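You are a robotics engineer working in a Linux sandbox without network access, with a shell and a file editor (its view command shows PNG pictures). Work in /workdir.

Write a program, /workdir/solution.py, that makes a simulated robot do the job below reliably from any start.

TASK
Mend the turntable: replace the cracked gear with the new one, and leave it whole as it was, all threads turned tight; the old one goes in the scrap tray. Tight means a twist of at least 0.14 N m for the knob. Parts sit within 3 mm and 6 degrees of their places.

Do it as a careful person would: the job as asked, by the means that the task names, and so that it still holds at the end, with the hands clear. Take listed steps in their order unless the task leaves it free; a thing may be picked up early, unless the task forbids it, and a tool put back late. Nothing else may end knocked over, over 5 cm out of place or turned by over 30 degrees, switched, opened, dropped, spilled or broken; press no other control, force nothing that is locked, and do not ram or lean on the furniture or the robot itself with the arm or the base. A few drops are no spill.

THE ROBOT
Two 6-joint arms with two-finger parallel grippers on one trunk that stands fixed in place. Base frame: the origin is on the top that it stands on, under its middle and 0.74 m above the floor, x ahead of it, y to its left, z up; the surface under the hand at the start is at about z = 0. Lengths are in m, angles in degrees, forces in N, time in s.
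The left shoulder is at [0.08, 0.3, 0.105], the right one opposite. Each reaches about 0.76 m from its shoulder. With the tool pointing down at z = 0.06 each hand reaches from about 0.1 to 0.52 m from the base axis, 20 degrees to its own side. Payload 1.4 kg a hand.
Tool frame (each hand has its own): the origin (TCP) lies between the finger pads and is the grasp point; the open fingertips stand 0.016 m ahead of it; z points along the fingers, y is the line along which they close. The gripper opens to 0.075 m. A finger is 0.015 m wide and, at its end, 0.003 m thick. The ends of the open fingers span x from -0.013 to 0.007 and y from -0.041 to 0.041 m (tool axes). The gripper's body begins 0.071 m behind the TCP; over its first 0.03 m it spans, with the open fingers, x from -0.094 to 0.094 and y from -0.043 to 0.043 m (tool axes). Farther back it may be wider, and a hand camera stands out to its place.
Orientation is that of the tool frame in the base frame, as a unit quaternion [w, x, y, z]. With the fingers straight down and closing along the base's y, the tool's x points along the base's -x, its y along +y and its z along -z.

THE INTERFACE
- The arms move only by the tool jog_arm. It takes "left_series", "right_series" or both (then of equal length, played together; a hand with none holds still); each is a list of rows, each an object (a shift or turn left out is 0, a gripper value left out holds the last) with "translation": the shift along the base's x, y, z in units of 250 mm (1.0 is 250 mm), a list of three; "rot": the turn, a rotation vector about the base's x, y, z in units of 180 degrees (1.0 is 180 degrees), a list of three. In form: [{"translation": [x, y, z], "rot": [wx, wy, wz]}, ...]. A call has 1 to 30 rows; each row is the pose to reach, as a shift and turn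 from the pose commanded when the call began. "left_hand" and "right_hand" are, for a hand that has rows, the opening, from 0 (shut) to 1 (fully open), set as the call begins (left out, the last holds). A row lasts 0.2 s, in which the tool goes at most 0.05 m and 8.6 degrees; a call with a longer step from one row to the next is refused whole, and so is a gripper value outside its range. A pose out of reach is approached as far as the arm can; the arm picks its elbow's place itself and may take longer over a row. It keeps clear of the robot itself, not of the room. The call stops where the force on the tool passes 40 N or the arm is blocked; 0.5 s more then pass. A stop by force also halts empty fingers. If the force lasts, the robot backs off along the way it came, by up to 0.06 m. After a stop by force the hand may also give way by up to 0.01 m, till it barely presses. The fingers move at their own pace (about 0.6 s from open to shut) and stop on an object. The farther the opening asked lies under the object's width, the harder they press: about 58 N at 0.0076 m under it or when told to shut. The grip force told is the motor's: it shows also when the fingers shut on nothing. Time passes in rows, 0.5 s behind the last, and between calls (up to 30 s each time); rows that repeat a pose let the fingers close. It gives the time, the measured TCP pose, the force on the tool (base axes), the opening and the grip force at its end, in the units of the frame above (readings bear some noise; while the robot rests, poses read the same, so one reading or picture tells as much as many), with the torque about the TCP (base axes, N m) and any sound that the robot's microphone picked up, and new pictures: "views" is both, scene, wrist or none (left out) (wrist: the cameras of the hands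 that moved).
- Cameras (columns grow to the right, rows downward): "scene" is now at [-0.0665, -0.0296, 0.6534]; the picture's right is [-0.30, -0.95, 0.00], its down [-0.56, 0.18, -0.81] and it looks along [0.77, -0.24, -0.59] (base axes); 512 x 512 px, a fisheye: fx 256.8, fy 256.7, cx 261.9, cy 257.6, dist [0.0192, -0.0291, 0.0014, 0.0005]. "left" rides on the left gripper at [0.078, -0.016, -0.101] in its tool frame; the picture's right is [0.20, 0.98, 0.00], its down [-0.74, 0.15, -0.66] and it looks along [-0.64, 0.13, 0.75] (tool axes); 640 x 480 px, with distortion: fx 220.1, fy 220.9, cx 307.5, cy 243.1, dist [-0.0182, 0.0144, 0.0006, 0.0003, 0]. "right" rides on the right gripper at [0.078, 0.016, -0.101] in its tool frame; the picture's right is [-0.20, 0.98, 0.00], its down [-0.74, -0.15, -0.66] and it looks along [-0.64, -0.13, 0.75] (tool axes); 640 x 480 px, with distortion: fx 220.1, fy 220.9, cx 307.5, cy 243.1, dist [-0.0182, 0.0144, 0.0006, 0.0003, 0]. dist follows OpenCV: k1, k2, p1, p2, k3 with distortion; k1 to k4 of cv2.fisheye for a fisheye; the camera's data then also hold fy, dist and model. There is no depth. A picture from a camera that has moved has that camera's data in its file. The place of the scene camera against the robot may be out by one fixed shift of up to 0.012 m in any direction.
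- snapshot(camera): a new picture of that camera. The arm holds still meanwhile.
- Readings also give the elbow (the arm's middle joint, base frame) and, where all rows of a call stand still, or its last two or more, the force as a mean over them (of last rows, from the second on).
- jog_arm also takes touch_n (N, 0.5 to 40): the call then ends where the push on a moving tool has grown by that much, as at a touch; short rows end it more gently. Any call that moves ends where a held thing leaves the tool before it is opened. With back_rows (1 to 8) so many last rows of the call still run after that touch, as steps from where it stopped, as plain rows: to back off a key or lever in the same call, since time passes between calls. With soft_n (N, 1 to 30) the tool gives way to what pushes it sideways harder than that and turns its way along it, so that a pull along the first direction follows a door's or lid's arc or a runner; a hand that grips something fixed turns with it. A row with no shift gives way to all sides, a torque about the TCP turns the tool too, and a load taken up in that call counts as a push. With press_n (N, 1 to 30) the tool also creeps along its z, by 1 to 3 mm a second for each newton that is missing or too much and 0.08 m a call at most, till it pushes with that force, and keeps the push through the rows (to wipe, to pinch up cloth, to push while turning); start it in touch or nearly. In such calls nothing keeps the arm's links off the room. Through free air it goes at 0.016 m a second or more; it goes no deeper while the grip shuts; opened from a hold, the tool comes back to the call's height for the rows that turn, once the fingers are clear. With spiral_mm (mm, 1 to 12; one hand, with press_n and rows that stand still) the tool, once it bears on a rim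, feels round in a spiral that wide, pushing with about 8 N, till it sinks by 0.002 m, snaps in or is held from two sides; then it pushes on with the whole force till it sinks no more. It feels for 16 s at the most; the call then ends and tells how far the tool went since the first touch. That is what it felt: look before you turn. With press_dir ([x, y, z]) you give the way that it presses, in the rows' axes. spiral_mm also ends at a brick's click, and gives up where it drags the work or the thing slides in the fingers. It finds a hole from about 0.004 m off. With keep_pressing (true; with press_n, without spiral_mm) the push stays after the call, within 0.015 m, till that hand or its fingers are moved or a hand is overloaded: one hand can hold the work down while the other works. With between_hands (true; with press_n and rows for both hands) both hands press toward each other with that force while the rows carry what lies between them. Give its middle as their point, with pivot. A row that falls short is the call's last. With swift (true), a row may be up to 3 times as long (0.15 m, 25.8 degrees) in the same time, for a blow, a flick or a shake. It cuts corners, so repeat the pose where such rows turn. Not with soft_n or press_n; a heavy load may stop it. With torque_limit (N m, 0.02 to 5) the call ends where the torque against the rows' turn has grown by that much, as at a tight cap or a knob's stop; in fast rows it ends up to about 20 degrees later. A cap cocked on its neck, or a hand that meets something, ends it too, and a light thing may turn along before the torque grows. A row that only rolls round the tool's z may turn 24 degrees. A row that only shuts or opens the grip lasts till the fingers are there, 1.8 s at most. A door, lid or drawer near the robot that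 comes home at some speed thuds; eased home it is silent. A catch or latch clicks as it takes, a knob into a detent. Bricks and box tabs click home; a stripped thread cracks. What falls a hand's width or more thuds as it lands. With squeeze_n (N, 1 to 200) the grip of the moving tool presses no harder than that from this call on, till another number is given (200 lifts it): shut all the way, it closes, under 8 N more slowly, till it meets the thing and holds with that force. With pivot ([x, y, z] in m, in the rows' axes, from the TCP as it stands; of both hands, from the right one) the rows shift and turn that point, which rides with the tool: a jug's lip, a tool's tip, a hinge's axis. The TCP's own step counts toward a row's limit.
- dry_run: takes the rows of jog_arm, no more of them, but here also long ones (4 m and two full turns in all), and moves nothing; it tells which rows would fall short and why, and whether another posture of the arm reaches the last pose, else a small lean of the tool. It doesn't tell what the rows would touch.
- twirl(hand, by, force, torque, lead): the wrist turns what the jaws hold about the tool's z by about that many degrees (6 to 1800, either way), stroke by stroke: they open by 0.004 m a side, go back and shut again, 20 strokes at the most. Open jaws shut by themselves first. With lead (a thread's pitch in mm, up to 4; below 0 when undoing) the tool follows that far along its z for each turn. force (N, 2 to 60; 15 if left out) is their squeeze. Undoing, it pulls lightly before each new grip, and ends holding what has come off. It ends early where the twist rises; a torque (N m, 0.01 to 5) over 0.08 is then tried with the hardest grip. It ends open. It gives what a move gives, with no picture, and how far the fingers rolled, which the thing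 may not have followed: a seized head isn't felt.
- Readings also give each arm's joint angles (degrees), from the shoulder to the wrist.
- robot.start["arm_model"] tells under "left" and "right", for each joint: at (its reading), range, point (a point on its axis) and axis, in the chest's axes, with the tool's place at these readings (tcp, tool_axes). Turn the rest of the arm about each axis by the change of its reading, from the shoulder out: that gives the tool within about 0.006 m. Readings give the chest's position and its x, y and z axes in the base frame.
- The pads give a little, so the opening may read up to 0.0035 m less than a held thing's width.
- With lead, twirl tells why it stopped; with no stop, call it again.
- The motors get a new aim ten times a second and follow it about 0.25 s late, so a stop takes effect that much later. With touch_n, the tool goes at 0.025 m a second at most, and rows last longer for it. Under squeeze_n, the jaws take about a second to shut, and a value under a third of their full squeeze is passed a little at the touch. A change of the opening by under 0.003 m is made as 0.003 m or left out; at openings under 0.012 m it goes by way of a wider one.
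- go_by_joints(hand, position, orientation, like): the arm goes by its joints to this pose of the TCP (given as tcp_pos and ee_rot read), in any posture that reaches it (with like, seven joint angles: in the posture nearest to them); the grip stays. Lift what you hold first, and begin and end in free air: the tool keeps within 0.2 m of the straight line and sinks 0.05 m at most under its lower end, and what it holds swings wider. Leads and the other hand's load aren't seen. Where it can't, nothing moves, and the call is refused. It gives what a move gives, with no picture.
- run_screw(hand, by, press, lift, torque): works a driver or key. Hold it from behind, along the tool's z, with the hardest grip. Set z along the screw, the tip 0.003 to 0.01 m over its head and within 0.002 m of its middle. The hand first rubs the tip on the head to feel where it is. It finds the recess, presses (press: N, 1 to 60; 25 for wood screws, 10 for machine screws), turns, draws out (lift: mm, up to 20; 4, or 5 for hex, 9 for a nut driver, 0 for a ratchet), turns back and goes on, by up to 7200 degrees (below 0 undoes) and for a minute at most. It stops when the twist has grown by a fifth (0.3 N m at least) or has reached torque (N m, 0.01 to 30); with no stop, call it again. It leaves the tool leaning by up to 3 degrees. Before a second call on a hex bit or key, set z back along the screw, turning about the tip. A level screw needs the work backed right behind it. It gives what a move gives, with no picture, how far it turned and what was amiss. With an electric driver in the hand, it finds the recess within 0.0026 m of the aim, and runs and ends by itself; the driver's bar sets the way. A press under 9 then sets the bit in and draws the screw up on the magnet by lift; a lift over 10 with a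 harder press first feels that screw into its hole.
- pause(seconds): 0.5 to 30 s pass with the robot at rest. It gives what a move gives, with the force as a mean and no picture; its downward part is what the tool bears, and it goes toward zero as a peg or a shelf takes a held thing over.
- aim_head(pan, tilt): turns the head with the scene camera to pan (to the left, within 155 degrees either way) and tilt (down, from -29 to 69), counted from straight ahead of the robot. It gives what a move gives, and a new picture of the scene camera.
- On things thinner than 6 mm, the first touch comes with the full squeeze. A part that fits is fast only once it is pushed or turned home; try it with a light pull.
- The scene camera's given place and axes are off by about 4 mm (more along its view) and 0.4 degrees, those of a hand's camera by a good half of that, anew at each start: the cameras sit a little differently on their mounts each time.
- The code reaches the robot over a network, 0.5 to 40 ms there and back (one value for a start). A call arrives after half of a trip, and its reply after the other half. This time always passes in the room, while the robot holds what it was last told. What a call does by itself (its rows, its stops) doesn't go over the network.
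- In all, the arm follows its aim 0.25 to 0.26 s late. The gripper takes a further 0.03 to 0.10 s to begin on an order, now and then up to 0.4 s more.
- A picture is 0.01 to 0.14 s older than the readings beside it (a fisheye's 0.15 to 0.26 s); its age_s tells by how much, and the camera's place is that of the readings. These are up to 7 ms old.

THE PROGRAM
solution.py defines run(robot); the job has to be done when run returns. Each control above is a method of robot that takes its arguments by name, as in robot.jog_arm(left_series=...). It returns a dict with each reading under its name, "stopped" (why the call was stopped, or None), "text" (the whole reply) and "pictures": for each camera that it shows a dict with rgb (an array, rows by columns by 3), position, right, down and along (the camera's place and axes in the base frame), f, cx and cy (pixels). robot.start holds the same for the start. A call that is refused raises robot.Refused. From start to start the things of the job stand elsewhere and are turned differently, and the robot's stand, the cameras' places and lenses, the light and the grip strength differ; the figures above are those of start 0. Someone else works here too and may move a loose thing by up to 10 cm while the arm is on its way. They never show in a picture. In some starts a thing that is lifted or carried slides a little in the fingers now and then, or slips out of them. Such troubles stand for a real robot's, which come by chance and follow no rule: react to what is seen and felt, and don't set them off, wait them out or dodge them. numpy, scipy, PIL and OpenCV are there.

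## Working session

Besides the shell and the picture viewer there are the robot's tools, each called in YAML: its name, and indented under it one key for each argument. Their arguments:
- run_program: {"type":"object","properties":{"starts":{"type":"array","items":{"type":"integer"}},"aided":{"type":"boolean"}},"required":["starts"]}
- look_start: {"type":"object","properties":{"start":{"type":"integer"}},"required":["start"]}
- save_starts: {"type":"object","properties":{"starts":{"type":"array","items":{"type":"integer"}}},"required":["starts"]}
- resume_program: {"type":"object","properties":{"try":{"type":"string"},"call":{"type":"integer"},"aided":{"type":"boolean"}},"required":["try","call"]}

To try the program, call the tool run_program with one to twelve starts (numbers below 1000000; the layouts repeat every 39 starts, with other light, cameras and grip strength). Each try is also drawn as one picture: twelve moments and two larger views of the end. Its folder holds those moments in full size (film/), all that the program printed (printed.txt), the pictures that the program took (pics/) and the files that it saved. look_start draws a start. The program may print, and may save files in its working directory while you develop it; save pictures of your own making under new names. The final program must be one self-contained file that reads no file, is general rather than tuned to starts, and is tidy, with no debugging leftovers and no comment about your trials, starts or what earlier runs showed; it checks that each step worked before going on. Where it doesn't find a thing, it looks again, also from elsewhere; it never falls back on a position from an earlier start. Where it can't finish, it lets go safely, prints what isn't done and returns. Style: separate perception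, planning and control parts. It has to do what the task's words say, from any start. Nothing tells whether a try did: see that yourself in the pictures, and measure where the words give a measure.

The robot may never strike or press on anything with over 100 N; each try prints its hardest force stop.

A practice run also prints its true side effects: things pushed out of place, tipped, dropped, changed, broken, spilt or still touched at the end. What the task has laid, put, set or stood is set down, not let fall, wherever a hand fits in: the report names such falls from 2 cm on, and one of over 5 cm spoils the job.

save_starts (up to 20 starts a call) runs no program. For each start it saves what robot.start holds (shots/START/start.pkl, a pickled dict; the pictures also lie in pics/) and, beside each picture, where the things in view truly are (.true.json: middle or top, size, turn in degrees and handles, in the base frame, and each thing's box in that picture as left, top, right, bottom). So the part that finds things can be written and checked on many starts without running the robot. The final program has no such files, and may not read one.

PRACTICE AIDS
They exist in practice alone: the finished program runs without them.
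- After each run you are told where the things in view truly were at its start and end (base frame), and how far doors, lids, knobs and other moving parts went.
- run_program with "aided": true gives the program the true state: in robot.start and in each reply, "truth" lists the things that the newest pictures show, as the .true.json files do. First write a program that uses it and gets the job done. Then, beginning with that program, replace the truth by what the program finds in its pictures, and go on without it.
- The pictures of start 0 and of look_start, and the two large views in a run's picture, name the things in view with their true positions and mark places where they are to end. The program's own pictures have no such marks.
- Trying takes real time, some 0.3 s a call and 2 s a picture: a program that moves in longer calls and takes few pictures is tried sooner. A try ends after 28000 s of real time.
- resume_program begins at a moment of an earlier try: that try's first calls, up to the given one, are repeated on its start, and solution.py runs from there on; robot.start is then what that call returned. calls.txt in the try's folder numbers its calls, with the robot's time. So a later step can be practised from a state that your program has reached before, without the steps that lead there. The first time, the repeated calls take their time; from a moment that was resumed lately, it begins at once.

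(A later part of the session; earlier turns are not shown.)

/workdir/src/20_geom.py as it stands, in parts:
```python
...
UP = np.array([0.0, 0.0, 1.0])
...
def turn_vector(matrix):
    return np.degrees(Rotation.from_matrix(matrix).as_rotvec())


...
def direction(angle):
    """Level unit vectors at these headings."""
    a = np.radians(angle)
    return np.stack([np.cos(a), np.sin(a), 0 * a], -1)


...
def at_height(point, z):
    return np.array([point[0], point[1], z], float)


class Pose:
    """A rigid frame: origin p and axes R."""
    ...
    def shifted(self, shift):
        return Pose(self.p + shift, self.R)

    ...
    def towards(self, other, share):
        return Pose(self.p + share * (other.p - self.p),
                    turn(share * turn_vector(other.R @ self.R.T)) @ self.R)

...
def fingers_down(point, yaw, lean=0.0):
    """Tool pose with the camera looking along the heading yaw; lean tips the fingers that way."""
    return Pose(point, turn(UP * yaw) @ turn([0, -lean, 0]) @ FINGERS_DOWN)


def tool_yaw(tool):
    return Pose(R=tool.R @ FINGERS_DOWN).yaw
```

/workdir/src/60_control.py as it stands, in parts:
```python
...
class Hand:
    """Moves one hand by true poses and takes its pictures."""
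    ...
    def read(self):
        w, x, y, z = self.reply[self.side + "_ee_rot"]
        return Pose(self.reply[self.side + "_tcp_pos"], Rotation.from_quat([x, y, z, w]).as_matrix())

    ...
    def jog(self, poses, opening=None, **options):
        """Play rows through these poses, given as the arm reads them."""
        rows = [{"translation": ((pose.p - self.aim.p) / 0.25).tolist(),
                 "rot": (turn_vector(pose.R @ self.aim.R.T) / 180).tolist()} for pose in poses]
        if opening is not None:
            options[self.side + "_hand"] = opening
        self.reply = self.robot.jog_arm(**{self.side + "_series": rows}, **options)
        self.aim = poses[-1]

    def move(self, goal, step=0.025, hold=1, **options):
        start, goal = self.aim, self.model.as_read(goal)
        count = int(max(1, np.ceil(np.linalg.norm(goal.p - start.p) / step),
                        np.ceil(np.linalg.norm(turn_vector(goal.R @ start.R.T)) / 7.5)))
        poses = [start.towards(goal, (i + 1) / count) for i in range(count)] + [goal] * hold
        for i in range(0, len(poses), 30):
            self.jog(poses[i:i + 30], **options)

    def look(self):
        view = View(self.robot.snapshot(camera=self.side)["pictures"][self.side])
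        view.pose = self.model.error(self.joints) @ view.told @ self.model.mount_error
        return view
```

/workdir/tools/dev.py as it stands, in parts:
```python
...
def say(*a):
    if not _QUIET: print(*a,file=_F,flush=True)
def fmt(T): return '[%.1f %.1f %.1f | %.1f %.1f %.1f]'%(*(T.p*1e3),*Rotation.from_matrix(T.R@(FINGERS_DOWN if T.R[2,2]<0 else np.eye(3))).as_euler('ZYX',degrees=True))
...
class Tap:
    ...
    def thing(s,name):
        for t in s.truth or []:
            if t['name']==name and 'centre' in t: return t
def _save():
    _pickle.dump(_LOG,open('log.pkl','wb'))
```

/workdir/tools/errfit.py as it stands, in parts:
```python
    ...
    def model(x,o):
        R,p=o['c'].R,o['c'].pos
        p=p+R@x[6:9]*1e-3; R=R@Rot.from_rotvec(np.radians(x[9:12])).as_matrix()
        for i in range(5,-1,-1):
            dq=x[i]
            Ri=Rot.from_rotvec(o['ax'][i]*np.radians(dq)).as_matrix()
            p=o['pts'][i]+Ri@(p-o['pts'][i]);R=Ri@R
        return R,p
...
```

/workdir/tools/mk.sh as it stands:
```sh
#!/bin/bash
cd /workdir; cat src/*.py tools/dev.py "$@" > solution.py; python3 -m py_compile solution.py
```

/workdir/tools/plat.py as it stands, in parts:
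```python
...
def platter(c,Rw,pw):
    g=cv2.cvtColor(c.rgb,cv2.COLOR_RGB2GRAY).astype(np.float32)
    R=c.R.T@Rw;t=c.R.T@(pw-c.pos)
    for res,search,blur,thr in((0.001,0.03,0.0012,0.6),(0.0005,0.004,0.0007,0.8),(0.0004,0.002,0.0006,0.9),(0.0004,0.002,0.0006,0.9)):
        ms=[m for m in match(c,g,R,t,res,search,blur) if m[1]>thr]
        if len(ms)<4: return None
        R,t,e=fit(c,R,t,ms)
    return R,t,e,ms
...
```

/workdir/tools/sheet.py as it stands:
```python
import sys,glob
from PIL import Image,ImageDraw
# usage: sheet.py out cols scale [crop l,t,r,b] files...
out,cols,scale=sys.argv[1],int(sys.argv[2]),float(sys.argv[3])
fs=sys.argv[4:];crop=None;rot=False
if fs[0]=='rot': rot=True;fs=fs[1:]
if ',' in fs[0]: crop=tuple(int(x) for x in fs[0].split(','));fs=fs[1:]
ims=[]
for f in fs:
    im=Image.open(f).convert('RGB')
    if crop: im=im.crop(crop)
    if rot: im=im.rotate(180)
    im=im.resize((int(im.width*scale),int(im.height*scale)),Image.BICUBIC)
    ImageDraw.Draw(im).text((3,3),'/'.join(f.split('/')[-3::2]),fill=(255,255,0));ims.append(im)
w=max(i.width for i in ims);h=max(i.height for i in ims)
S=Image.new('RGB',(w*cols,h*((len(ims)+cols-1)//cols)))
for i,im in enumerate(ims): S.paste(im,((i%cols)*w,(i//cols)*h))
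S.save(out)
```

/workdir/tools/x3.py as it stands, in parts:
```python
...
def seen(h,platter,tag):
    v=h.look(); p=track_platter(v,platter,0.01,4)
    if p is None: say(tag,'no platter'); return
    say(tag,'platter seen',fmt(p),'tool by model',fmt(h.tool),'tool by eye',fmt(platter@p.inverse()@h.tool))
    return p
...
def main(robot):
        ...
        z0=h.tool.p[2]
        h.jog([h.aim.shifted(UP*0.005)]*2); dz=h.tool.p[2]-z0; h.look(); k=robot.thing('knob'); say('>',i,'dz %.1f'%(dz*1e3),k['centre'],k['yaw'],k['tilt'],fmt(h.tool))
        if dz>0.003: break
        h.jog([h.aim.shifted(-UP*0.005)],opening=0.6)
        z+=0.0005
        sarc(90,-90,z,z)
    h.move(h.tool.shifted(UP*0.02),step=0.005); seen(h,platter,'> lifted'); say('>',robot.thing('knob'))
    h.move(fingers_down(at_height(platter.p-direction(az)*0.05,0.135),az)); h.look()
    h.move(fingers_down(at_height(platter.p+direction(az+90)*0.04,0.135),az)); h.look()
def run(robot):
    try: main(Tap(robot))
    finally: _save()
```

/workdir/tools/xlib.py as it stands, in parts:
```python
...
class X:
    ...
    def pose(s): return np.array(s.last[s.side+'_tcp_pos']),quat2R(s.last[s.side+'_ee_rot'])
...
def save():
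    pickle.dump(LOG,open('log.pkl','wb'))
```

resume_program:
  try: "006_start0"
  call: 91
  aided: true

```text
start 0: the program ran to its end; ended at 218 s after 41 calls; force stops 0; side effects: turn knob is still touched; picture: runs/007_start0/film.png
truly, at the start (base frame, m): new gear middle [0.26, -0.348, 0.01], turned -39.0 degrees; marker platter middle [0.277, -0.1, 0.077], turned -90.0 degrees; knob middle [0.277, -0.1, 0.098], turned -90.0 degrees; scrap tray top [0.406, -0.295, 0.004], turned -112.0 degrees; scrap tray middle [0.406, -0.295, 0.014], turned -112.0 degrees; rubber pad middle [0.367, -0.535, 0.012], turned -75.0 degrees; leaflet middle [0.517, 0.008, 0.133], turned -95.0 degrees; toothed rack middle [0.282, -0.576, 0.017], turned -85.0 degrees; pinion middle [0.217, -0.54, 0.009], turned 0.0 degrees; gripper finger middle [0.377, -0.615, 0.043], turned -100.0 degrees; servo middle [0.215, -0.62, 0.025], turned -78.0 degrees
truly, at the end (base frame, m): new gear middle [0.26, -0.348, 0.01], turned -39.0 degrees; marker platter middle [0.277, -0.1, 0.077], turned -90.0 degrees; knob middle [0.252, -0.069, 0.125], turned 147.0 degrees; scrap tray top [0.406, -0.295, 0.004], turned -112.0 degrees; leaflet middle [0.517, 0.008, 0.133], turned -95.0 degrees; scrap tray middle [0.406, -0.295, 0.014], turned -112.0 degrees
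```

```bash
cd /workdir; D=$(ls -d runs/* | tail -1); grep '^>' $D/dev.txt | cut -c1-200; grep '#' $D/dev.txt | sed -n 2,9p | cut -c1-200; ls $D/pics | tail -6
```

```text
> 0 dz 1.0 [0.277, -0.1, 0.103] 77.0 0 [280.9 -102.4 116.1 | 131.4 0.8 0.3]
> 1 dz 0.7 [0.277, -0.1, 0.103] -105.0 0 [280.8 -102.2 116.8 | 131.5 0.8 0.2]
> 2 dz 0.5 [0.277, -0.1, 0.104] 72.0 0 [281.2 -102.4 116.7 | 131.5 0.8 0.2]
> 3 dz 0.8 [0.277, -0.1, 0.104] -109.0 0 [281.6 -102.9 117.9 | 132.0 0.8 0.0]
> 4 dz 2.7 [0.277, -0.099, 0.107] 70.0 0 [281.7 -101.4 119.6 | 132.2 0.7 0.2]
> 5 dz 3.3 [0.277, -0.099, 0.109] -124.0 1 [281.0 -101.9 120.8 | 132.2 1.0 0.1]
> lifted platter seen [280.7 -101.8 72.8 | -1.0 0.1 -0.2] tool by model [280.3 -100.4 141.7 | 132.6 1.0 -0.0] tool by eye [280.6 -100.2 141.4 | 132.5 0.9 -0.2]
> {'name': 'knob', 'centre': [0.275, -0.097, 0.13], 'size': [0.03, 0.03, 0.021], 'yaw': -123.0, 'tilt': 1, 'foot_top_z': [0.119, 0.141]}
  #92 jog_arm t=166.6 series=2 swift=True [272.6 -100.2 115.4 | -42.7 2.6 -0.3] F [4.2, 4.2, 1.0] Mz 0.02 w 45.1 0.1
  #93 jog_arm t=167.5 series=1 hand=0.0 [274.0 -98.6 115.6 | -42.9 2.5 0.1] F [1.2, 1.7, -0.2] Mz 0.02 w 28.1 58.4
  #94 jog_arm t=170.1 series=10 swift=True [278.2 -95.2 112.8 | 136.0 -1.5 0.9] F [3.0, 0.6, 3.0] Mz -0.04 w 28.1 57.8
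  #95 jog_arm t=171.0 series=2 [278.2 -95.7 113.8 | 136.4 -1.5 1.1] F [-5.5, -9.0, -16.1] Mz -0.08 w 28.1 57.5
  #97 jog_arm t=171.8 series=1 hand=0.6 [278.8 -94.7 114.2 | 137.5 -1.7 1.0] F [1.1, 0.7, 1.6] Mz -0.01 w 45.1 0.2
  #98 jog_arm t=174.3 series=10 swift=True [272.2 -100.0 116.1 | -41.1 2.5 -0.3] F [4.5, 2.5, 2.2] Mz 0.04 w 45.1 0.1
  #99 jog_arm t=175.3 series=1 hand=0.0 [274.1 -98.8 116.0 | -41.8 2.4 -0.1] F [1.0, 0.4, 0.2] Mz 0.06 w 27.9 58.3
  #100 jog_arm t=177.8 series=10 swift=True [278.5 -95.0 113.8 | 136.0 -1.4 0.8] F [2.1, 1.8, 3.3] Mz -0.09 w 27.9 58.1
157_right.json
157_right.png
159_right.json
159_right.png
161_right.json
161_right.png
```

```bash
cd /workdir; python3 tools/sheet.py view/a.png 3 3 rot 200,70,420,300 runs/007_start0/pics/{157,159,161}_right.png
```

```text
(no output)
```

View /workdir/view/a.png

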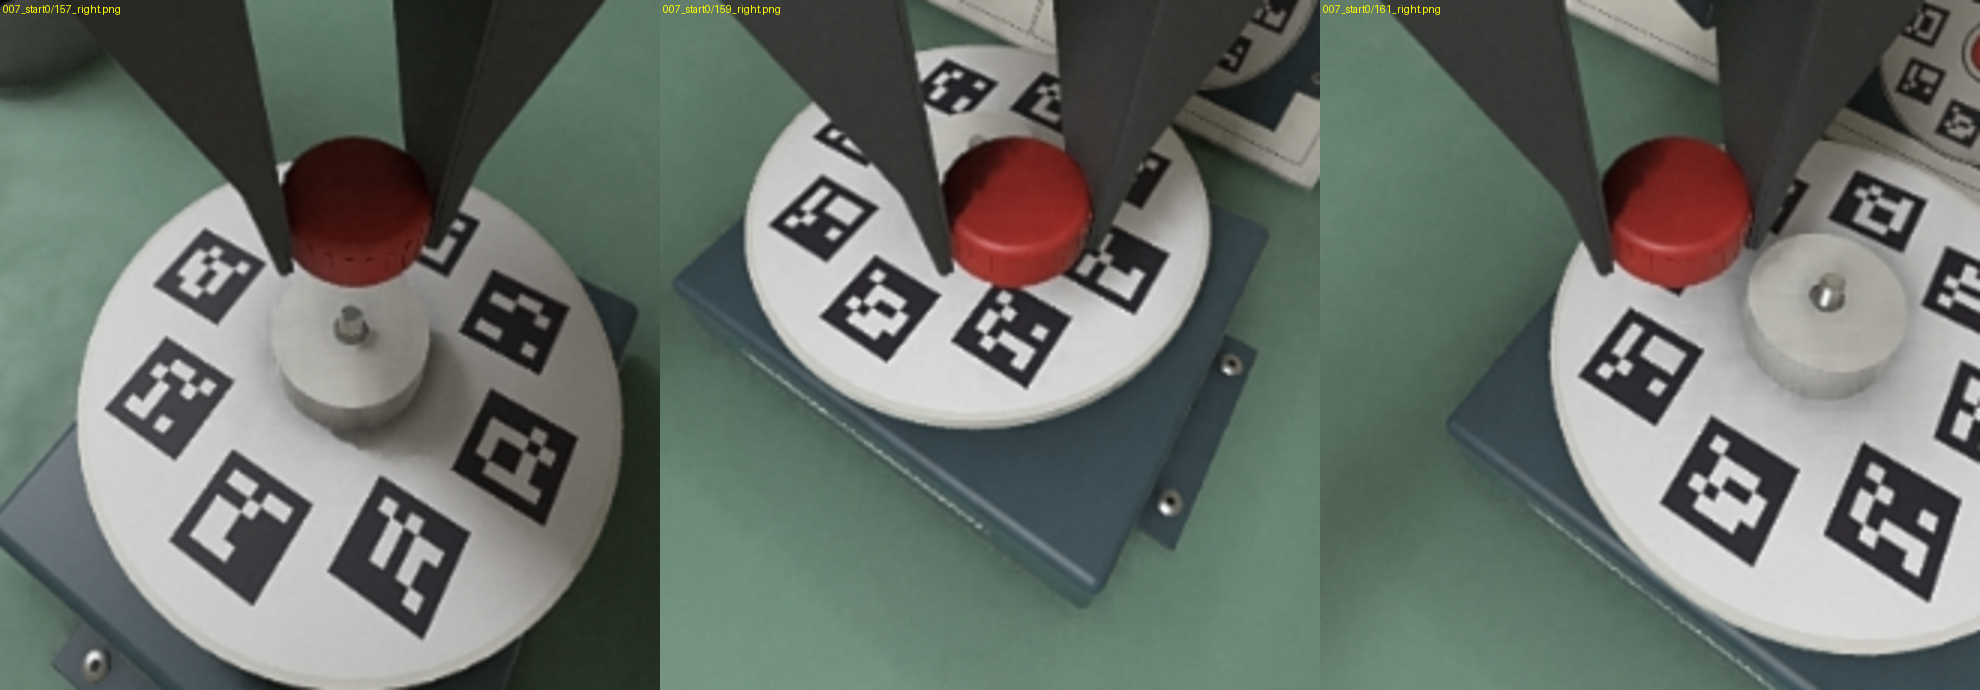

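```bash
cd /workdir; python3 - <<'E'
s=open('tools/x3.py').read()
s=s.replace("""    h.move(fingers_down(at_height(platter.p+direction(az+90)*0.04,0.135),az)); h.look()
""","""    h.move(fingers_down(at_height(platter.p+direction(az+90)*0.04,0.135),az)); h.look()
    def tr(n): k=robot.thing(n); say('>',n,k and (k['centre'],k['yaw'],k['tilt']),fmt(h.tool))
    def lower(z,n=5,step=0.004):
        a=h.aim; t=h.tool; h.move(fingers_down(at_height(t.p,z),tool_yaw(t)),step=step,touch_n=n,hold=0)
        if h.reply['stopped']: h.aim=Pose(at_height(h.aim.p,h.read.p[2]),h.aim.R)
    K=np.array([0.18,-0.24,0])
    h.move(fingers_down(K+UP*0.135,25)); h.move(fingers_down(K+UP*0.035,25)); h.look(); tr('knob')
    lower(0.015); h.look(); tr('knob'); h.jog([h.aim],opening=0.6); h.move(fingers_down(K+UP*0.06,25)); h.look(); tr('knob')
    h.move(fingers_down(K+UP*0.13,25),opening=0.85); h.move(fingers_down(at_height(platter.p,0.13),az)); seen(h,platter,'> above')
    h.move(fingers_down(at_height(platter.p,0.0915),az),step=0.015); h.jog([h.aim],opening=0.0); seen(h,platter,'> grip')
    for z in (0.10,0.11,0.12,0.135):
        h.move(fingers_down(at_height(platter.p,z),az),step=0.005); seen(h,platter.shifted(UP*(z-0.0915)),'> lift'); tr('marker platter')
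    Q=np.array([0.10,-0.04,0])
    h.move(fingers_down(Q+UP*0.135,az)); h.look(); h.move(fingers_down(Q+UP*0.04,az)); h.look(); tr('marker platter')
    lower(0.015); h.look(); tr('marker platter'); h.jog([h.aim],opening=0.85); h.move(fingers_down(Q+UP*0.13,az)); h.look(); tr('marker platter')
    for d,z,y in ((0,0.15,0),(0,0.12,0),(0,0.12,-70),(0,0.12,70),(-0.04,0.10,0)):
        h.move(fingers_down(at_height(platter.p+direction(az)*d,z),az+y)); h.look(); tr('cracked gear')
""")
open('tools/x3.py','w').write(s)
E
tools/mk.sh tools/x3.py; tail -1 runs/007_start0/calls.txt;  echo 007_start0 132 > resume.txt
```

```text
132 217.5 s snapshot
```

resume_program:
  try: "007_start0"
  call: 132
  aided: true

```text
start 0: the program ran to its end; ended at 262 s after 41 calls; force stops 0; side effects: none; picture: runs/008_start0/film.png
truly, at the start (base frame, m): new gear middle [0.26, -0.348, 0.01], turned -39.0 degrees; marker platter middle [0.277, -0.1, 0.077], turned -90.0 degrees; knob middle [0.277, -0.1, 0.098], turned -90.0 degrees; scrap tray top [0.406, -0.295, 0.004], turned -112.0 degrees; scrap tray middle [0.406, -0.295, 0.014], turned -112.0 degrees; rubber pad middle [0.367, -0.535, 0.012], turned -75.0 degrees; leaflet middle [0.517, 0.008, 0.133], turned -95.0 degrees; toothed rack middle [0.282, -0.576, 0.017], turned -85.0 degrees; pinion middle [0.217, -0.54, 0.009], turned 0.0 degrees; gripper finger middle [0.377, -0.615, 0.043], turned -100.0 degrees; servo middle [0.215, -0.62, 0.025], turned -78.0 degrees
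truly, at the end (base frame, m): new gear middle [0.26, -0.348, 0.01], turned -39.0 degrees; marker platter middle [0.277, -0.1, 0.077], turned -90.0 degrees; knob middle [0.178, -0.24, 0.011], turned 129.0 degrees; scrap tray top [0.406, -0.295, 0.004], turned -112.0 degrees; scrap tray middle [0.406, -0.295, 0.014], turned -112.0 degrees; leaflet middle [0.517, 0.008, 0.133], turned -95.0 degrees
```

```bash
cd /workdir; D=$(ls -d runs/* | tail -1); grep -e '^>' -e touch_n $D/dev.txt | cut -c1-200;  ls $D/pics | grep png | tr '\n' ' '
```

```text
> knob ([0.178, -0.24, 0.065], 129.0, 0) [178.0 -241.1 75.2 | 25.0 0.9 -0.2]
  #136 jog_arm t=225.9 series=6 touch_n=5 [177.0 -238.5 75.1 | 30.0 1.3 2.2] F [1.8, 1.1, 2.0] Mz -0.06 w 28.1 57.9 right hand out of reach, approached as far as the arm can: row 2 (row 2: the arm wou
> knob ([0.178, -0.24, 0.064], 129.0, 0) [178.7 -240.9 74.2 | 25.0 0.8 -0.2]
> knob ([0.178, -0.24, 0.011], 129.0, 0) [182.8 -238.2 117.8 | 25.3 0.1 -0.2]
> above platter seen [278.9 -101.8 72.6 | -0.9 0.3 -0.2] tool by model [284.5 -99.7 159.9 | 42.5 -0.2 0.1] tool by eye [286.2 -99.7 159.8 | 42.2 -0.6 -0.0]
> grip platter seen [279.8 -100.7 73.1 | -1.0 0.1 0.1] tool by model [281.4 -101.6 120.8 | 42.7 1.0 0.1] tool by eye [282.6 -102.2 120.2 | 42.5 1.0 0.0]
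> lift platter seen [279.3 -101.2 73.1 | -1.0 0.2 -0.0] tool by model [282.8 -100.0 129.3 | 42.6 0.5 0.2] tool by eye [284.4 -100.2 137.2 | 42.5 0.3 0.1]
> marker platter ([0.277, -0.1, 0.077], -90.0, 0) [282.8 -100.0 129.3 | 42.6 0.5 0.2]
> lift platter seen [279.2 -101.2 72.8 | -1.0 0.2 -0.1] tool by model [283.2 -99.5 140.0 | 42.7 0.2 0.2] tool by eye [284.8 -99.8 158.2 | 42.5 -0.0 0.1]
> marker platter ([0.277, -0.1, 0.077], -90.0, 0) [283.2 -99.5 140.0 | 42.7 0.2 0.2]
> lift no platter
> marker platter ([0.277, -0.1, 0.077], -90.0, 0) [283.2 -99.8 150.0 | 42.7 0.1 0.2]
> lift no platter
> marker platter ([0.277, -0.1, 0.077], -90.0, 0) [283.5 -100.2 165.0 | 42.6 0.1 0.0]
> marker platter ([0.277, -0.1, 0.077], -90.0, 0) [101.7 -41.1 72.4 | 43.0 0.6 0.3]
  #159 jog_arm t=245.7 series=7 touch_n=5 [98.6 -42.5 48.1 | 48.1 2.2 2.1] F [-0.8, -0.9, 2.7] Mz -0.05 w 0.0 44.5
> marker platter ([0.277, -0.1, 0.077], -90.0, 0) [102.5 -41.0 47.3 | 43.0 0.6 0.3]
> marker platter ([0.277, -0.1, 0.077], -90.0, 0) [103.0 -36.7 161.6 | 43.3 -0.3 0.8]
> cracked gear None [227.9 -79.2 172.0 | 42.2 -0.5 0.3]
> cracked gear None [225.3 -81.2 141.6 | 42.8 0.5 0.2]
> cracked gear None [224.9 -82.2 141.9 | -26.4 0.2 -0.0]
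> cracked gear None [224.2 -81.7 141.8 | 112.3 0.1 0.2]
> cracked gear None [197.6 -109.6 122.6 | 43.6 0.6 0.2]
163_right.png 167_right.png 169_right.png 172_right.png 175_right.png 178_right.png 180_right.png 183_right.png 185_right.png 187_right.png 189_right.png 191_right.png 193_right.png 196_right.png 199_right.png 201_right.png 203_right.png 205_right.png 207_right.png 
```

```bash
cd /workdir; D=$(ls -d runs/* | tail -1); grep -e 'reach' $D/dev.txt | cut -c1-700; python3 - <<'E'
import pickle
L=pickle.load(open('/workdir/runs/008_start0/log.pkl','rb'))
for i in (133,134,136): print({k:v for k,v in L[i][2].items() if k not in ('text','truth','pictures') and not k.startswith(('left','chest'))})
E
```

```text
  #134 jog_arm t=224.9 series=6 [176.3 -238.6 76.1 | 30.0 1.4 2.3] F [0.4, 0.5, 1.2] Mz -0.03 w 28.1 57.8 right hand out of reach, approached as far as the arm can: row 4 (row 4: the arm would meet the robot's body; short by 0.017 m and 0.0 degrees)
  #136 jog_arm t=225.9 series=6 touch_n=5 [177.0 -238.5 75.1 | 30.0 1.3 2.2] F [1.8, 1.1, 2.0] Mz -0.06 w 28.1 57.9 right hand out of reach, approached as far as the arm can: row 2 (row 2: the arm would meet the robot's body; short by 0.006 m and 0.0 degrees)
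  #141 jog_arm t=229.0 series=4 hand=0.85 [184.0 -234.6 160.1 | 30.5 -0.0 2.3] F [-1.7, -1.6, -2.8] Mz 0.01 w 64.0 0.0 right hand out of reach, approached as far as the arm can: row 2 (row 2: joint 4 at its end (1 is at the shoulder); short by 0.004 m and 0.0 degrees)
  #164 jog_arm t=250.4 series=9 [225.2 -78.0 171.9 | 47.3 0.2 2.6] F [-4.2, -3.3, -3.7] Mz -0.03 w 63.2 0.0 right hand out of reach, approached as far as the arm can: row 6 (row 6: joint 4 at its end (1 is at the shoulder); short by 0.013 m and 0.0 degrees)
{'stopped': None, 'time': 223.6, 'right_tcp_pos': [0.1784, -0.2364, 0.1372], 'right_ee_rot': [-0.01, -0.259, 0.966, 0.017], 'right_contact_force': [2.0, 2.4, 2.0], 'right_moment': [-0.02, -0.09, -0.05], 'right_width': 0.0281, 'right_gripper_force': 57.8, 'right_joint angles': [26.6, -19.8, 0.0, 118.2, 82.4, 87.8, -3.5], 'right_elbow': [-0.0022, -0.3311, 0.353], "right joints allow a turn about the tool's z of": [110.0, -100.0], 'head pan, tilt': [-17.5, 36.1]}
{'stopped': None, 'time': 224.9, 'right_tcp_pos': [0.1763, -0.2386, 0.0761], 'right_ee_rot': [-0.017, -0.259, 0.966, 0.016], 'right_contact_force': [0.4, 0.5, 1.2], 'right_moment': [-0.05, 0.0, -0.03], 'right_width': 0.0281, 'right_gripper_force': 57.8, 'right_joint angles': [26.3, -19.3, 0.0, 132.0, 68.9, 87.8, -3.8], 'right_elbow': [0.0001, -0.3299, 0.3539], 'right hand out of reach, approached as far as the arm can': "row 4 (row 4: the arm would meet the robot's body; short by 0.017 m and 0.0 degrees)", "right joints allow a turn about the tool's z of": [130.0, -120.0], 'head pan, tilt': [-17.5, 36.1]}
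{'stopped': None, 'time': 225.9, 'right_tcp_pos': [0.177, -0.2385, 0.0751], 'right_ee_rot': [-0.016, -0.259, 0.966, 0.016], 'right_contact_force': [1.8, 1.1, 2.0], 'right_moment': [-0.09, 0.04, -0.06], 'right_width': 0.0281, 'right_gripper_force': 57.9, 'right_joint angles': [26.2, -19.2, 0.0, 132.1, 68.5, 87.8, -3.9], 'right_elbow': [0.0001, -0.3292, 0.3537], 'right hand out of reach, approached as far as the arm can': "row 2 (row 2: the arm would meet the robot's body; short by 0.006 m and 0.0 degrees)", "right joints allow a turn about the tool's z of": [130.0, 0.0], 'head pan, tilt': [-17.5, 36.1]}
```

```bash
cd /workdir; cat > tools/x4.py <<'E'
def main(robot):
    import re
    h=Hand(robot,'right'); F=h.model.foot
    h.move(fingers_down(F+direction(0)*0.25+UP*0.14,0))
    zs=[0.14,0.12,0.1,0.08,0.06,0.04,0.03,0.02,0.015]
    first=True
    for az in (30,75):
      for r in (0.08,0.10,0.12,0.14,0.16,0.18,0.2):
        out=[]
        for yaw in (-110,-90,-60,-30,0,30,60,90,110):
            P=[fingers_down(F+direction(az)*0.25+UP*0.14,az),fingers_down(F+direction(az)*0.25+UP*0.14,az+yaw)]+[fingers_down(F+direction(az)*r+UP*z,az+yaw) for z in zs]
            rows=[{"translation": ((p.p - h.aim.p) / 0.25).tolist(),"rot": (turn_vector(p.R @ h.aim.R.T) / 180).tolist()} for p in P]
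            d=robot._r.dry_run(right_series=rows)
            if first or (r==0.2 and yaw==0): say(d.keys(),d['text']); first=False
            m=re.findall(r'row (\d+): ([^;]*)',d['text'])
            out.append('%s:%s'%(zs[int(m[0][0])-3] if int(m[0][0])>2 else 'r'+m[0][0],m[0][1][:7]) if m else 'ok')
        say(az,r,' '.join('%-14s'%o for o in out))
def run(robot):
    try: main(Tap(robot))
    finally: _save()
E
tools/mk.sh tools/x4.py
```

```text
(no output)
```

run_program:
  starts: [0]
  aided: true

```text
start 0: the program ran to its end; ended at 6 s after 127 calls; force stops 0; side effects: none; picture: runs/009_start0/film.png
truly, at the start (base frame, m): new gear middle [0.26, -0.348, 0.01], turned -39.0 degrees; marker platter middle [0.277, -0.1, 0.077], turned -90.0 degrees; knob middle [0.277, -0.1, 0.098], turned -90.0 degrees; scrap tray top [0.406, -0.295, 0.004], turned -112.0 degrees; scrap tray middle [0.406, -0.295, 0.014], turned -112.0 degrees; rubber pad middle [0.367, -0.535, 0.012], turned -75.0 degrees; leaflet middle [0.517, 0.008, 0.133], turned -95.0 degrees; toothed rack middle [0.282, -0.576, 0.017], turned -85.0 degrees; pinion middle [0.217, -0.54, 0.009], turned 0.0 degrees; gripper finger middle [0.377, -0.615, 0.043], turned -100.0 degrees; servo middle [0.215, -0.62, 0.025], turned -78.0 degrees
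truly, at the end (base frame, m): idler wheel middle [0.277, -0.136, 0.047], turned -90.0 degrees; new gear middle [0.26, -0.348, 0.01], turned -39.0 degrees; marker platter middle [0.277, -0.1, 0.077], turned -90.0 degrees; knob middle [0.277, -0.1, 0.098], turned -90.0 degrees; scrap tray top [0.406, -0.295, 0.004], turned -112.0 degrees; scrap tray middle [0.406, -0.295, 0.014], turned -112.0 degrees; rubber pad middle [0.367, -0.535, 0.012], turned -75.0 degrees; pinion middle [0.217, -0.54, 0.009], turned 0.0 degrees; toothed rack middle [0.282, -0.576, 0.017], turned -85.0 degrees; leaflet middle [0.517, 0.008, 0.133], turned -95.0 degrees; gripper finger middle [0.377, -0.615, 0.043], turned -100.0 degrees; servo middle [0.215, -0.62, 0.025], turned -78.0 degrees
```

```bash
cd /workdir; D=$(ls -d runs/* | tail -1); cut -c1-900 $D/dev.txt
```

```text
  #1 jog_arm t=1.6 series=5 [309.5 -298.9 139.5 | 0.2 0.5 0.3] F [4.7, -1.3, 2.8] Mz 0.01 w 75.0 0.2
dict_keys(['stopped', 'text', 'right hand would fall short', 'truth', 'pictures']) right hand would fall short: row 3, 4, 5, 6, 7, 8, 9, 10, 11 (row 3: joint 4 at its end (1 is at the shoulder); short by 0.056 m and 0.0 degrees; no clear posture reaches the last pose from here)
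30 0.08 0.14:joint 4   0.14:joint 4   0.14:joint 4   0.14:joint 4   0.12:the arm   0.14:joint 4   0.14:joint 4   0.14:joint 4   0.14:joint 4  
30 0.1 0.14:joint 4   0.14:joint 4   0.12:the arm   0.015:the arm  0.1:the arm    0.08:the arm   0.12:the arm   0.14:joint 4   0.14:joint 4  
30 0.12 0.14:joint 4   0.08:the arm   ok             ok             0.08:the arm   0.06:the arm   0.04:the arm   0.06:the arm   0.14:joint 4  
30 0.14 0.04:the arm   ok             ok             ok             0.06:the arm   0.04:the arm   ok             ok             0.04:the arm  
30 0.16 ok             ok             ok             ok             0.02:the arm   ok             ok             ok             ok            
30 0.18 ok             ok             ok             ok             ok             ok             ok             ok             ok            
dict_keys(['stopped', 'text', 'every row is in reach', 'truth', 'pictures']) every row is in reach
30 0.2 ok             ok             ok             ok             ok             ok             ok             ok             ok            
75 0.08 0.14:joint 4   0.14:joint 4   0.14:joint 4   0.14:joint 4   0.14:joint 4   0.14:joint 4   0.14:joint 4   0.14:joint 4   r2:joint 6    
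75 0.1 0.14:joint 4   0.14:joint 4   0.12:the arm   0.015:the arm  0.1:the arm    0.08:the arm   0.12:the arm   0.14:joint 4   r2:joint 6    
75 0.12 0.14:joint 4   0.08:the arm   0.06:the arm   ok             0.08:the arm   0.06:the arm   0.06:the arm   0.06:the arm   r2:joint 6    
75 0.14 0.06:the arm   0.06:the arm   0.03:the arm   ok             0.06:the arm   0.04:the arm   0.06:the arm   0.06:the arm   r2:joint 6    
75 0.16 0.03:the arm   0.03:the arm   ok             ok             0.02:the arm   ok             0.02:the arm   0.03:the arm   r2:joint 6    
75 0.18 ok             ok             ok             ok             ok             ok             ok             ok             r2:joint 6    
dict_keys(['stopped', 'text', 'every row is in reach', 'truth', 'pictures']) every row is in reach
75 0.2 ok             ok             ok             ok             ok             ok             ok             ok             r2:joint 6    
```

```bash
cd /workdir; python3 - <<'E'
s=open('src/60_control.py').read()
s=s.replace("""        self.aim = poses[-1]

""","""        done = not self.reply["stopped"] and not any("out of reach" in key for key in self.reply)
        self.aim = poses[-1] if done else self.nearest([self.aim] + poses)
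        return done

    def nearest(self, poses):
        \"\"\"The pose on a path that the tool has got to.\"\"\"
        read = self.read
        path = [a.towards(b, share) for a, b in zip(poses, poses[1:]) for share in np.linspace(0, 1, 41)]
        return min(path, key=lambda pose: np.hypot(np.linalg.norm(pose.p - read.p) / 0.001,
                                                   np.linalg.norm(turn_vector(pose.R @ read.R.T))))

""")
s=s.replace("""        for i in range(0, len(poses), 30):
            self.jog(poses[i:i + 30], **options)
""","""        return all(self.jog(poses[i:i + 30], **options) for i in range(0, len(poses), 30))
""")
open('src/60_control.py','w').write(s)
s=open('tools/x3.py').read()
s=s.replace("K=np.array([0.18,-0.24,0])","K=np.array([0.15,-0.15,0])").replace("Q=np.array([0.10,-0.04,0])","Q=np.array([0.11,-0.02,0])")
s=s.replace("""        if h.reply['stopped']: h.aim=Pose(at_height(h.aim.p,h.read.p[2]),h.aim.R)\n""","")
open('tools/x3.py','w').write(s)
E
tools/mk.sh tools/x3.py;  echo 007_start0 132 > resume.txt
```

```text
(no output)
```

resume_program:
  try: "007_start0"
  call: 132
  aided: true

```text
start 0: the program ran to its end; ended at 262 s after 41 calls; force stops 0; side effects: turn platter is still touched; picture: runs/010_start0/film.png
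truly, at the start (base frame, m): new gear middle [0.26, -0.348, 0.01], turned -39.0 degrees; marker platter middle [0.277, -0.1, 0.077], turned -90.0 degrees; knob middle [0.277, -0.1, 0.098], turned -90.0 degrees; scrap tray top [0.406, -0.295, 0.004], turned -112.0 degrees; scrap tray middle [0.406, -0.295, 0.014], turned -112.0 degrees; rubber pad middle [0.367, -0.535, 0.012], turned -75.0 degrees; leaflet middle [0.517, 0.008, 0.133], turned -95.0 degrees; toothed rack middle [0.282, -0.576, 0.017], turned -85.0 degrees; pinion middle [0.217, -0.54, 0.009], turned 0.0 degrees; gripper finger middle [0.377, -0.615, 0.043], turned -100.0 degrees; servo middle [0.215, -0.62, 0.025], turned -78.0 degrees
truly, at the end (base frame, m): idler wheel middle [0.277, -0.136, 0.047], turned -90.0 degrees; new gear middle [0.26, -0.348, 0.01], turned -39.0 degrees; marker platter middle [0.099, -0.039, 0.035], turned -91.0 degrees; knob middle [0.146, -0.159, 0.011], turned 129.0 degrees; cracked gear middle [0.277, -0.1, 0.056], turned -90.0 degrees; scrap tray top [0.406, -0.295, 0.004], turned -112.0 degrees; scrap tray middle [0.406, -0.295, 0.014], turned -112.0 degrees; leaflet middle [0.517, 0.008, 0.133], turned -95.0 degrees
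```

```bash
cd /workdir; D=$(ls -d runs/* | tail -1); grep -e '^>' -e touch_n -e reach -e hand=0.0 $D/dev.txt | cut -c1-200;  ls $D/pics | grep png | tr '\n' ' '
```

```text
> knob ([0.147, -0.152, 0.026], 129.0, 0) [149.7 -151.9 37.5 | 25.0 0.5 -0.0]
  #136 jog_arm t=226.4 series=6 touch_n=5 [144.4 -153.1 25.7 | 30.3 2.2 1.4] F [-2.3, -4.5, 1.7] Mz 0.01 w 28.1 57.9 stopped in row 6: TOUCH; aim on line
> knob ([0.147, -0.154, 0.013], 129.0, 1) [148.3 -153.4 24.4 | 25.2 0.7 -0.6]
> knob ([0.146, -0.159, 0.011], 129.0, 0) [150.4 -149.6 58.5 | 25.2 0.1 0.1]
> above platter seen [280.6 -102.2 72.7 | 5.6 0.3 -0.1] tool by model [281.0 -101.5 129.4 | 42.3 -0.2 -0.0] tool by eye [281.4 -100.8 129.2 | 35.5 -0.5 -0.1]
  #145 jog_arm t=234.8 series=1 hand=0.0 [277.1 -101.0 91.8 | 47.7 0.8 2.2] F [3.0, 2.7, 3.6] Mz -0.03 w 39.1 57.8
> grip platter seen [280.5 -100.9 72.8 | 6.1 0.0 -0.0] tool by model [279.3 -103.0 92.3 | 42.6 0.4 -0.2] tool by eye [279.6 -103.4 92.0 | 35.3 0.3 -0.2]
> lift platter seen [280.7 -100.6 78.8 | 6.1 0.1 -0.1] tool by model [279.2 -102.8 98.3 | 42.6 0.5 -0.2] tool by eye [279.4 -103.4 100.5 | 35.4 0.4 -0.1]
> marker platter ([0.277, -0.1, 0.082], -83.0, 0) [279.2 -102.8 98.3 | 42.6 0.5 -0.2]
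> lift platter seen [280.4 -100.4 88.7 | 6.1 0.2 -0.1] tool by model [279.1 -102.7 108.3 | 42.7 0.6 -0.1] tool by eye [279.5 -103.6 110.5 | 35.5 0.4 -0.1]
> marker platter ([0.277, -0.1, 0.092], -83.0, 0) [279.1 -102.7 108.3 | 42.7 0.6 -0.1]
> lift platter seen [281.2 -99.9 98.3 | 6.1 0.1 -0.0] tool by model [280.1 -102.2 117.8 | 42.8 0.4 -0.1] tool by eye [279.7 -103.5 120.5 | 35.5 0.4 -0.1]
> marker platter ([0.278, -0.099, 0.102], -83.0, 0) [280.1 -102.2 117.8 | 42.8 0.4 -0.1]
> lift platter seen [282.3 -98.9 113.7 | 6.1 -0.3 0.3] tool by model [281.1 -101.3 132.9 | 42.7 0.0 0.0] tool by eye [279.7 -103.6 135.3 | 35.4 0.4 -0.0]
> marker platter ([0.279, -0.097, 0.117], -83.0, 0) [281.1 -101.3 132.9 | 42.7 0.0 0.0]
> marker platter ([0.101, -0.033, 0.042], -85.0, 20) [104.1 -34.4 53.1 | 43.2 3.5 0.4]
  #159 jog_arm t=245.8 series=8 touch_n=5 [100.9 -34.0 57.9 | 48.4 4.0 3.6] F [6.1, -3.8, 18.4] Mz -0.28 w 39.5 58.0 stopped in row 3: TOUCH; aim on line
> marker platter ([0.101, -0.034, 0.041], -85.0, 21) [104.7 -32.8 57.1 | 43.3 2.6 1.5]
> marker platter ([0.099, -0.039, 0.035], -91.0, 21) [106.5 -33.2 140.0 | 43.6 2.7 0.5]
  #164 jog_arm t=250.6 series=9 [262.2 -106.2 157.9 | 47.7 2.7 3.7] F [-5.5, -4.4, -3.2] Mz -0.04 w 63.4 0.0 right hand out of reach, approached as far as the arm can: row 8 (row 8: joint 4 at its end
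> cracked gear ([0.277, -0.1, 0.056], -90.0, 0) [264.3 -108.3 158.2 | 42.6 2.4 1.1]
> cracked gear ([0.277, -0.1, 0.056], -90.0, 0) [271.0 -114.4 131.1 | 43.0 3.1 1.1]
> cracked gear ([0.277, -0.1, 0.056], -90.0, 0) [272.1 -118.5 128.5 | -26.2 2.7 -0.1]
> cracked gear ([0.277, -0.1, 0.056], -90.0, 0) [271.3 -117.2 129.7 | 112.7 2.5 1.6]
> cracked gear ([0.277, -0.1, 0.056], -90.0, 0) [244.7 -145.4 110.7 | 44.0 3.4 0.5]
164_right.png 167_right.png 169_right.png 172_right.png 176_right.png 179_right.png 181_right.png 183_right.png 185_right.png 187_right.png 190_right.png 192_right.png 194_right.png 197_right.png 199_right.png 201_right.png 203_right.png 206_right.png 208_right.png 
```

```bash
cd /workdir; python3 tools/sheet.py view/a.png 3 1 rot runs/010_start0/pics/{172,187,190,192,201,208}_right.png; grep -A3 '#155' runs/010_start0/dev.txt | cut -c1-400
```

```text
  #155 jog_arm t=243.1 series=9 [105.5 -22.8 134.8 | 48.4 1.9 2.0] F [-0.8, -4.8, -4.6] Mz 0.06 w 39.1 57.7
  #157 jog_arm t=244.7 series=5 [100.3 -35.7 54.0 | 48.3 5.0 2.5] F [10.6, -2.7, 30.5] Mz -0.41 w 39.5 58.0
> marker platter ([0.101, -0.033, 0.042], -85.0, 20) [104.1 -34.4 53.1 | 43.2 3.5 0.4]
  #159 jog_arm t=245.8 series=8 touch_n=5 [100.9 -34.0 57.9 | 48.4 4.0 3.6] F [6.1, -3.8, 18.4] Mz -0.28 w 39.5 58.0 stopped in row 3: TOUCH; aim on line
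```

View /workdir/view/a.png

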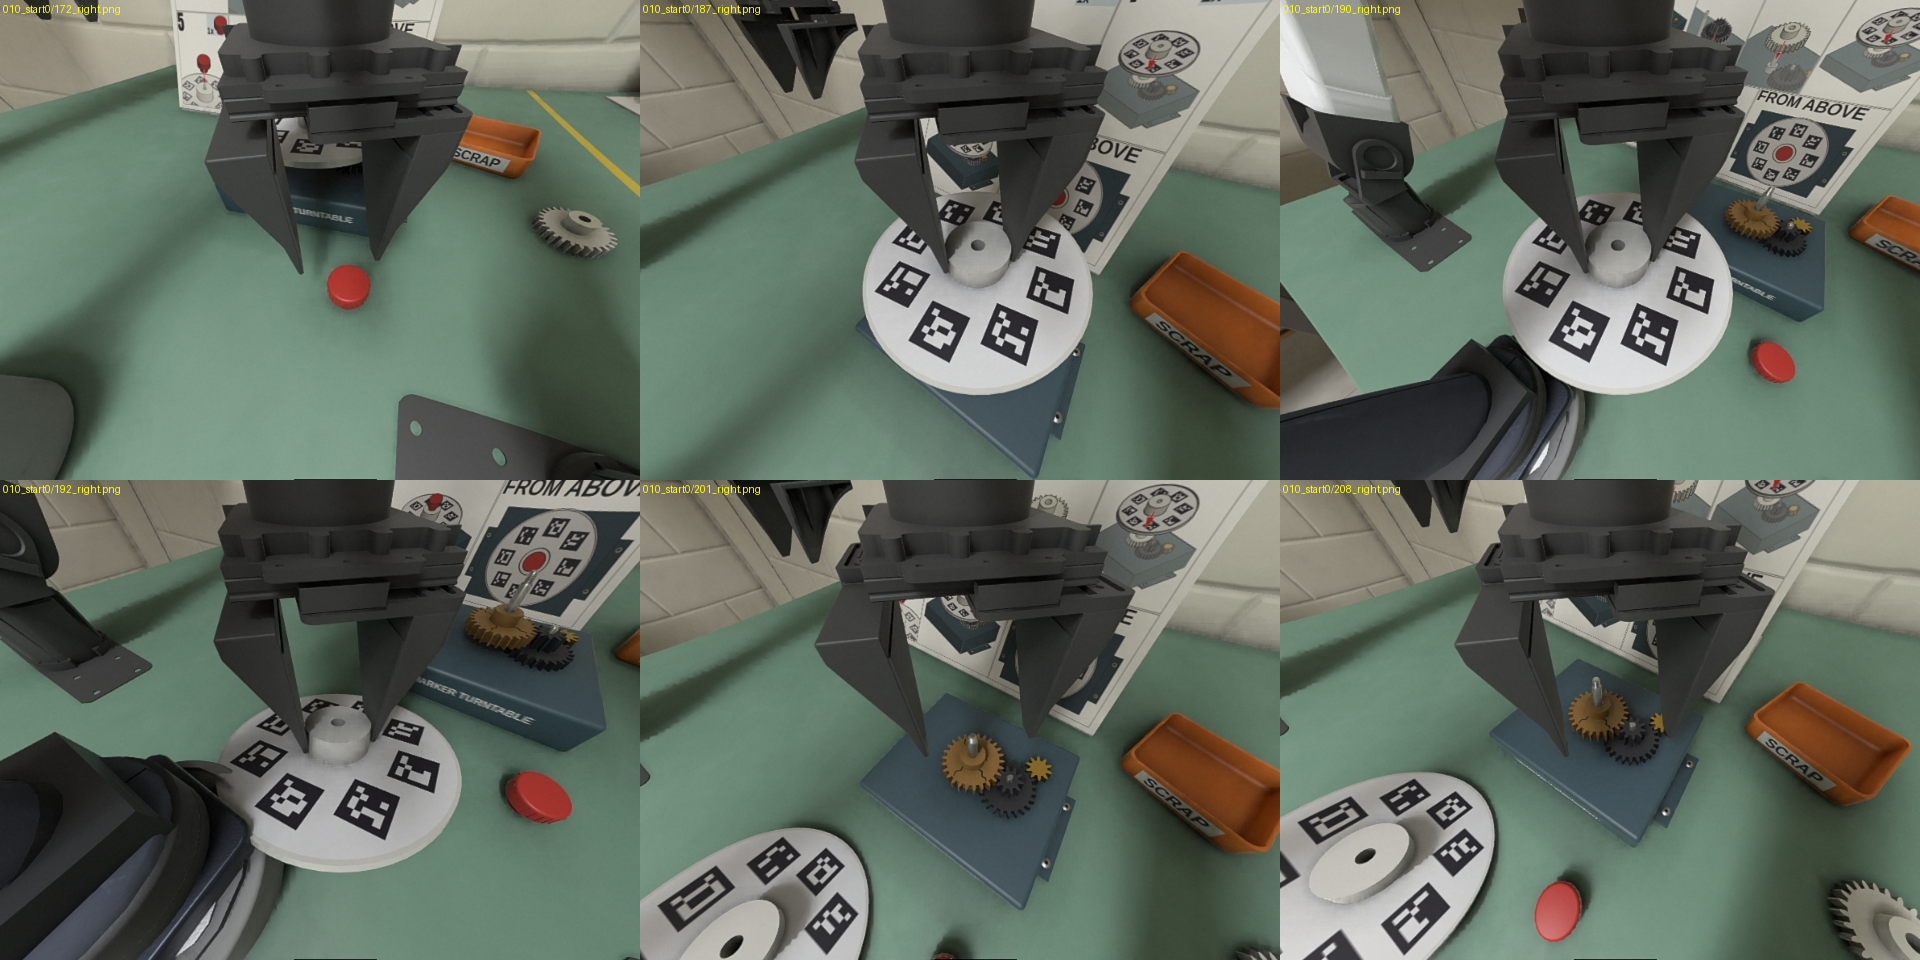

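```bash
cd /workdir; python3 - <<'E'
from PIL import Image
S=Image.new('RGB',(2000,1300))
d='runs/010_start0/pics/'
for i,(n,b) in enumerate([(201,(290,230,420,350)),(203,(280,200,410,320)),(206,(260,220,390,340)),(208,(270,180,400,300)),(192,(450,70,600,208))]):
    S.paste(Image.open(d+'%d_right.png'%n).rotate(180).crop(b).resize((660,610),Image.BICUBIC),((i%3)*665,(i//3)*615))
S.paste(Image.open(d+'190_right.png').rotate(180).crop((440,10,560,120)).resize((660,610),Image.BICUBIC),(1330,615))
S.crop((0,0,2000,1230)).save('view/a.png')
E
```

```text
(no output)
```

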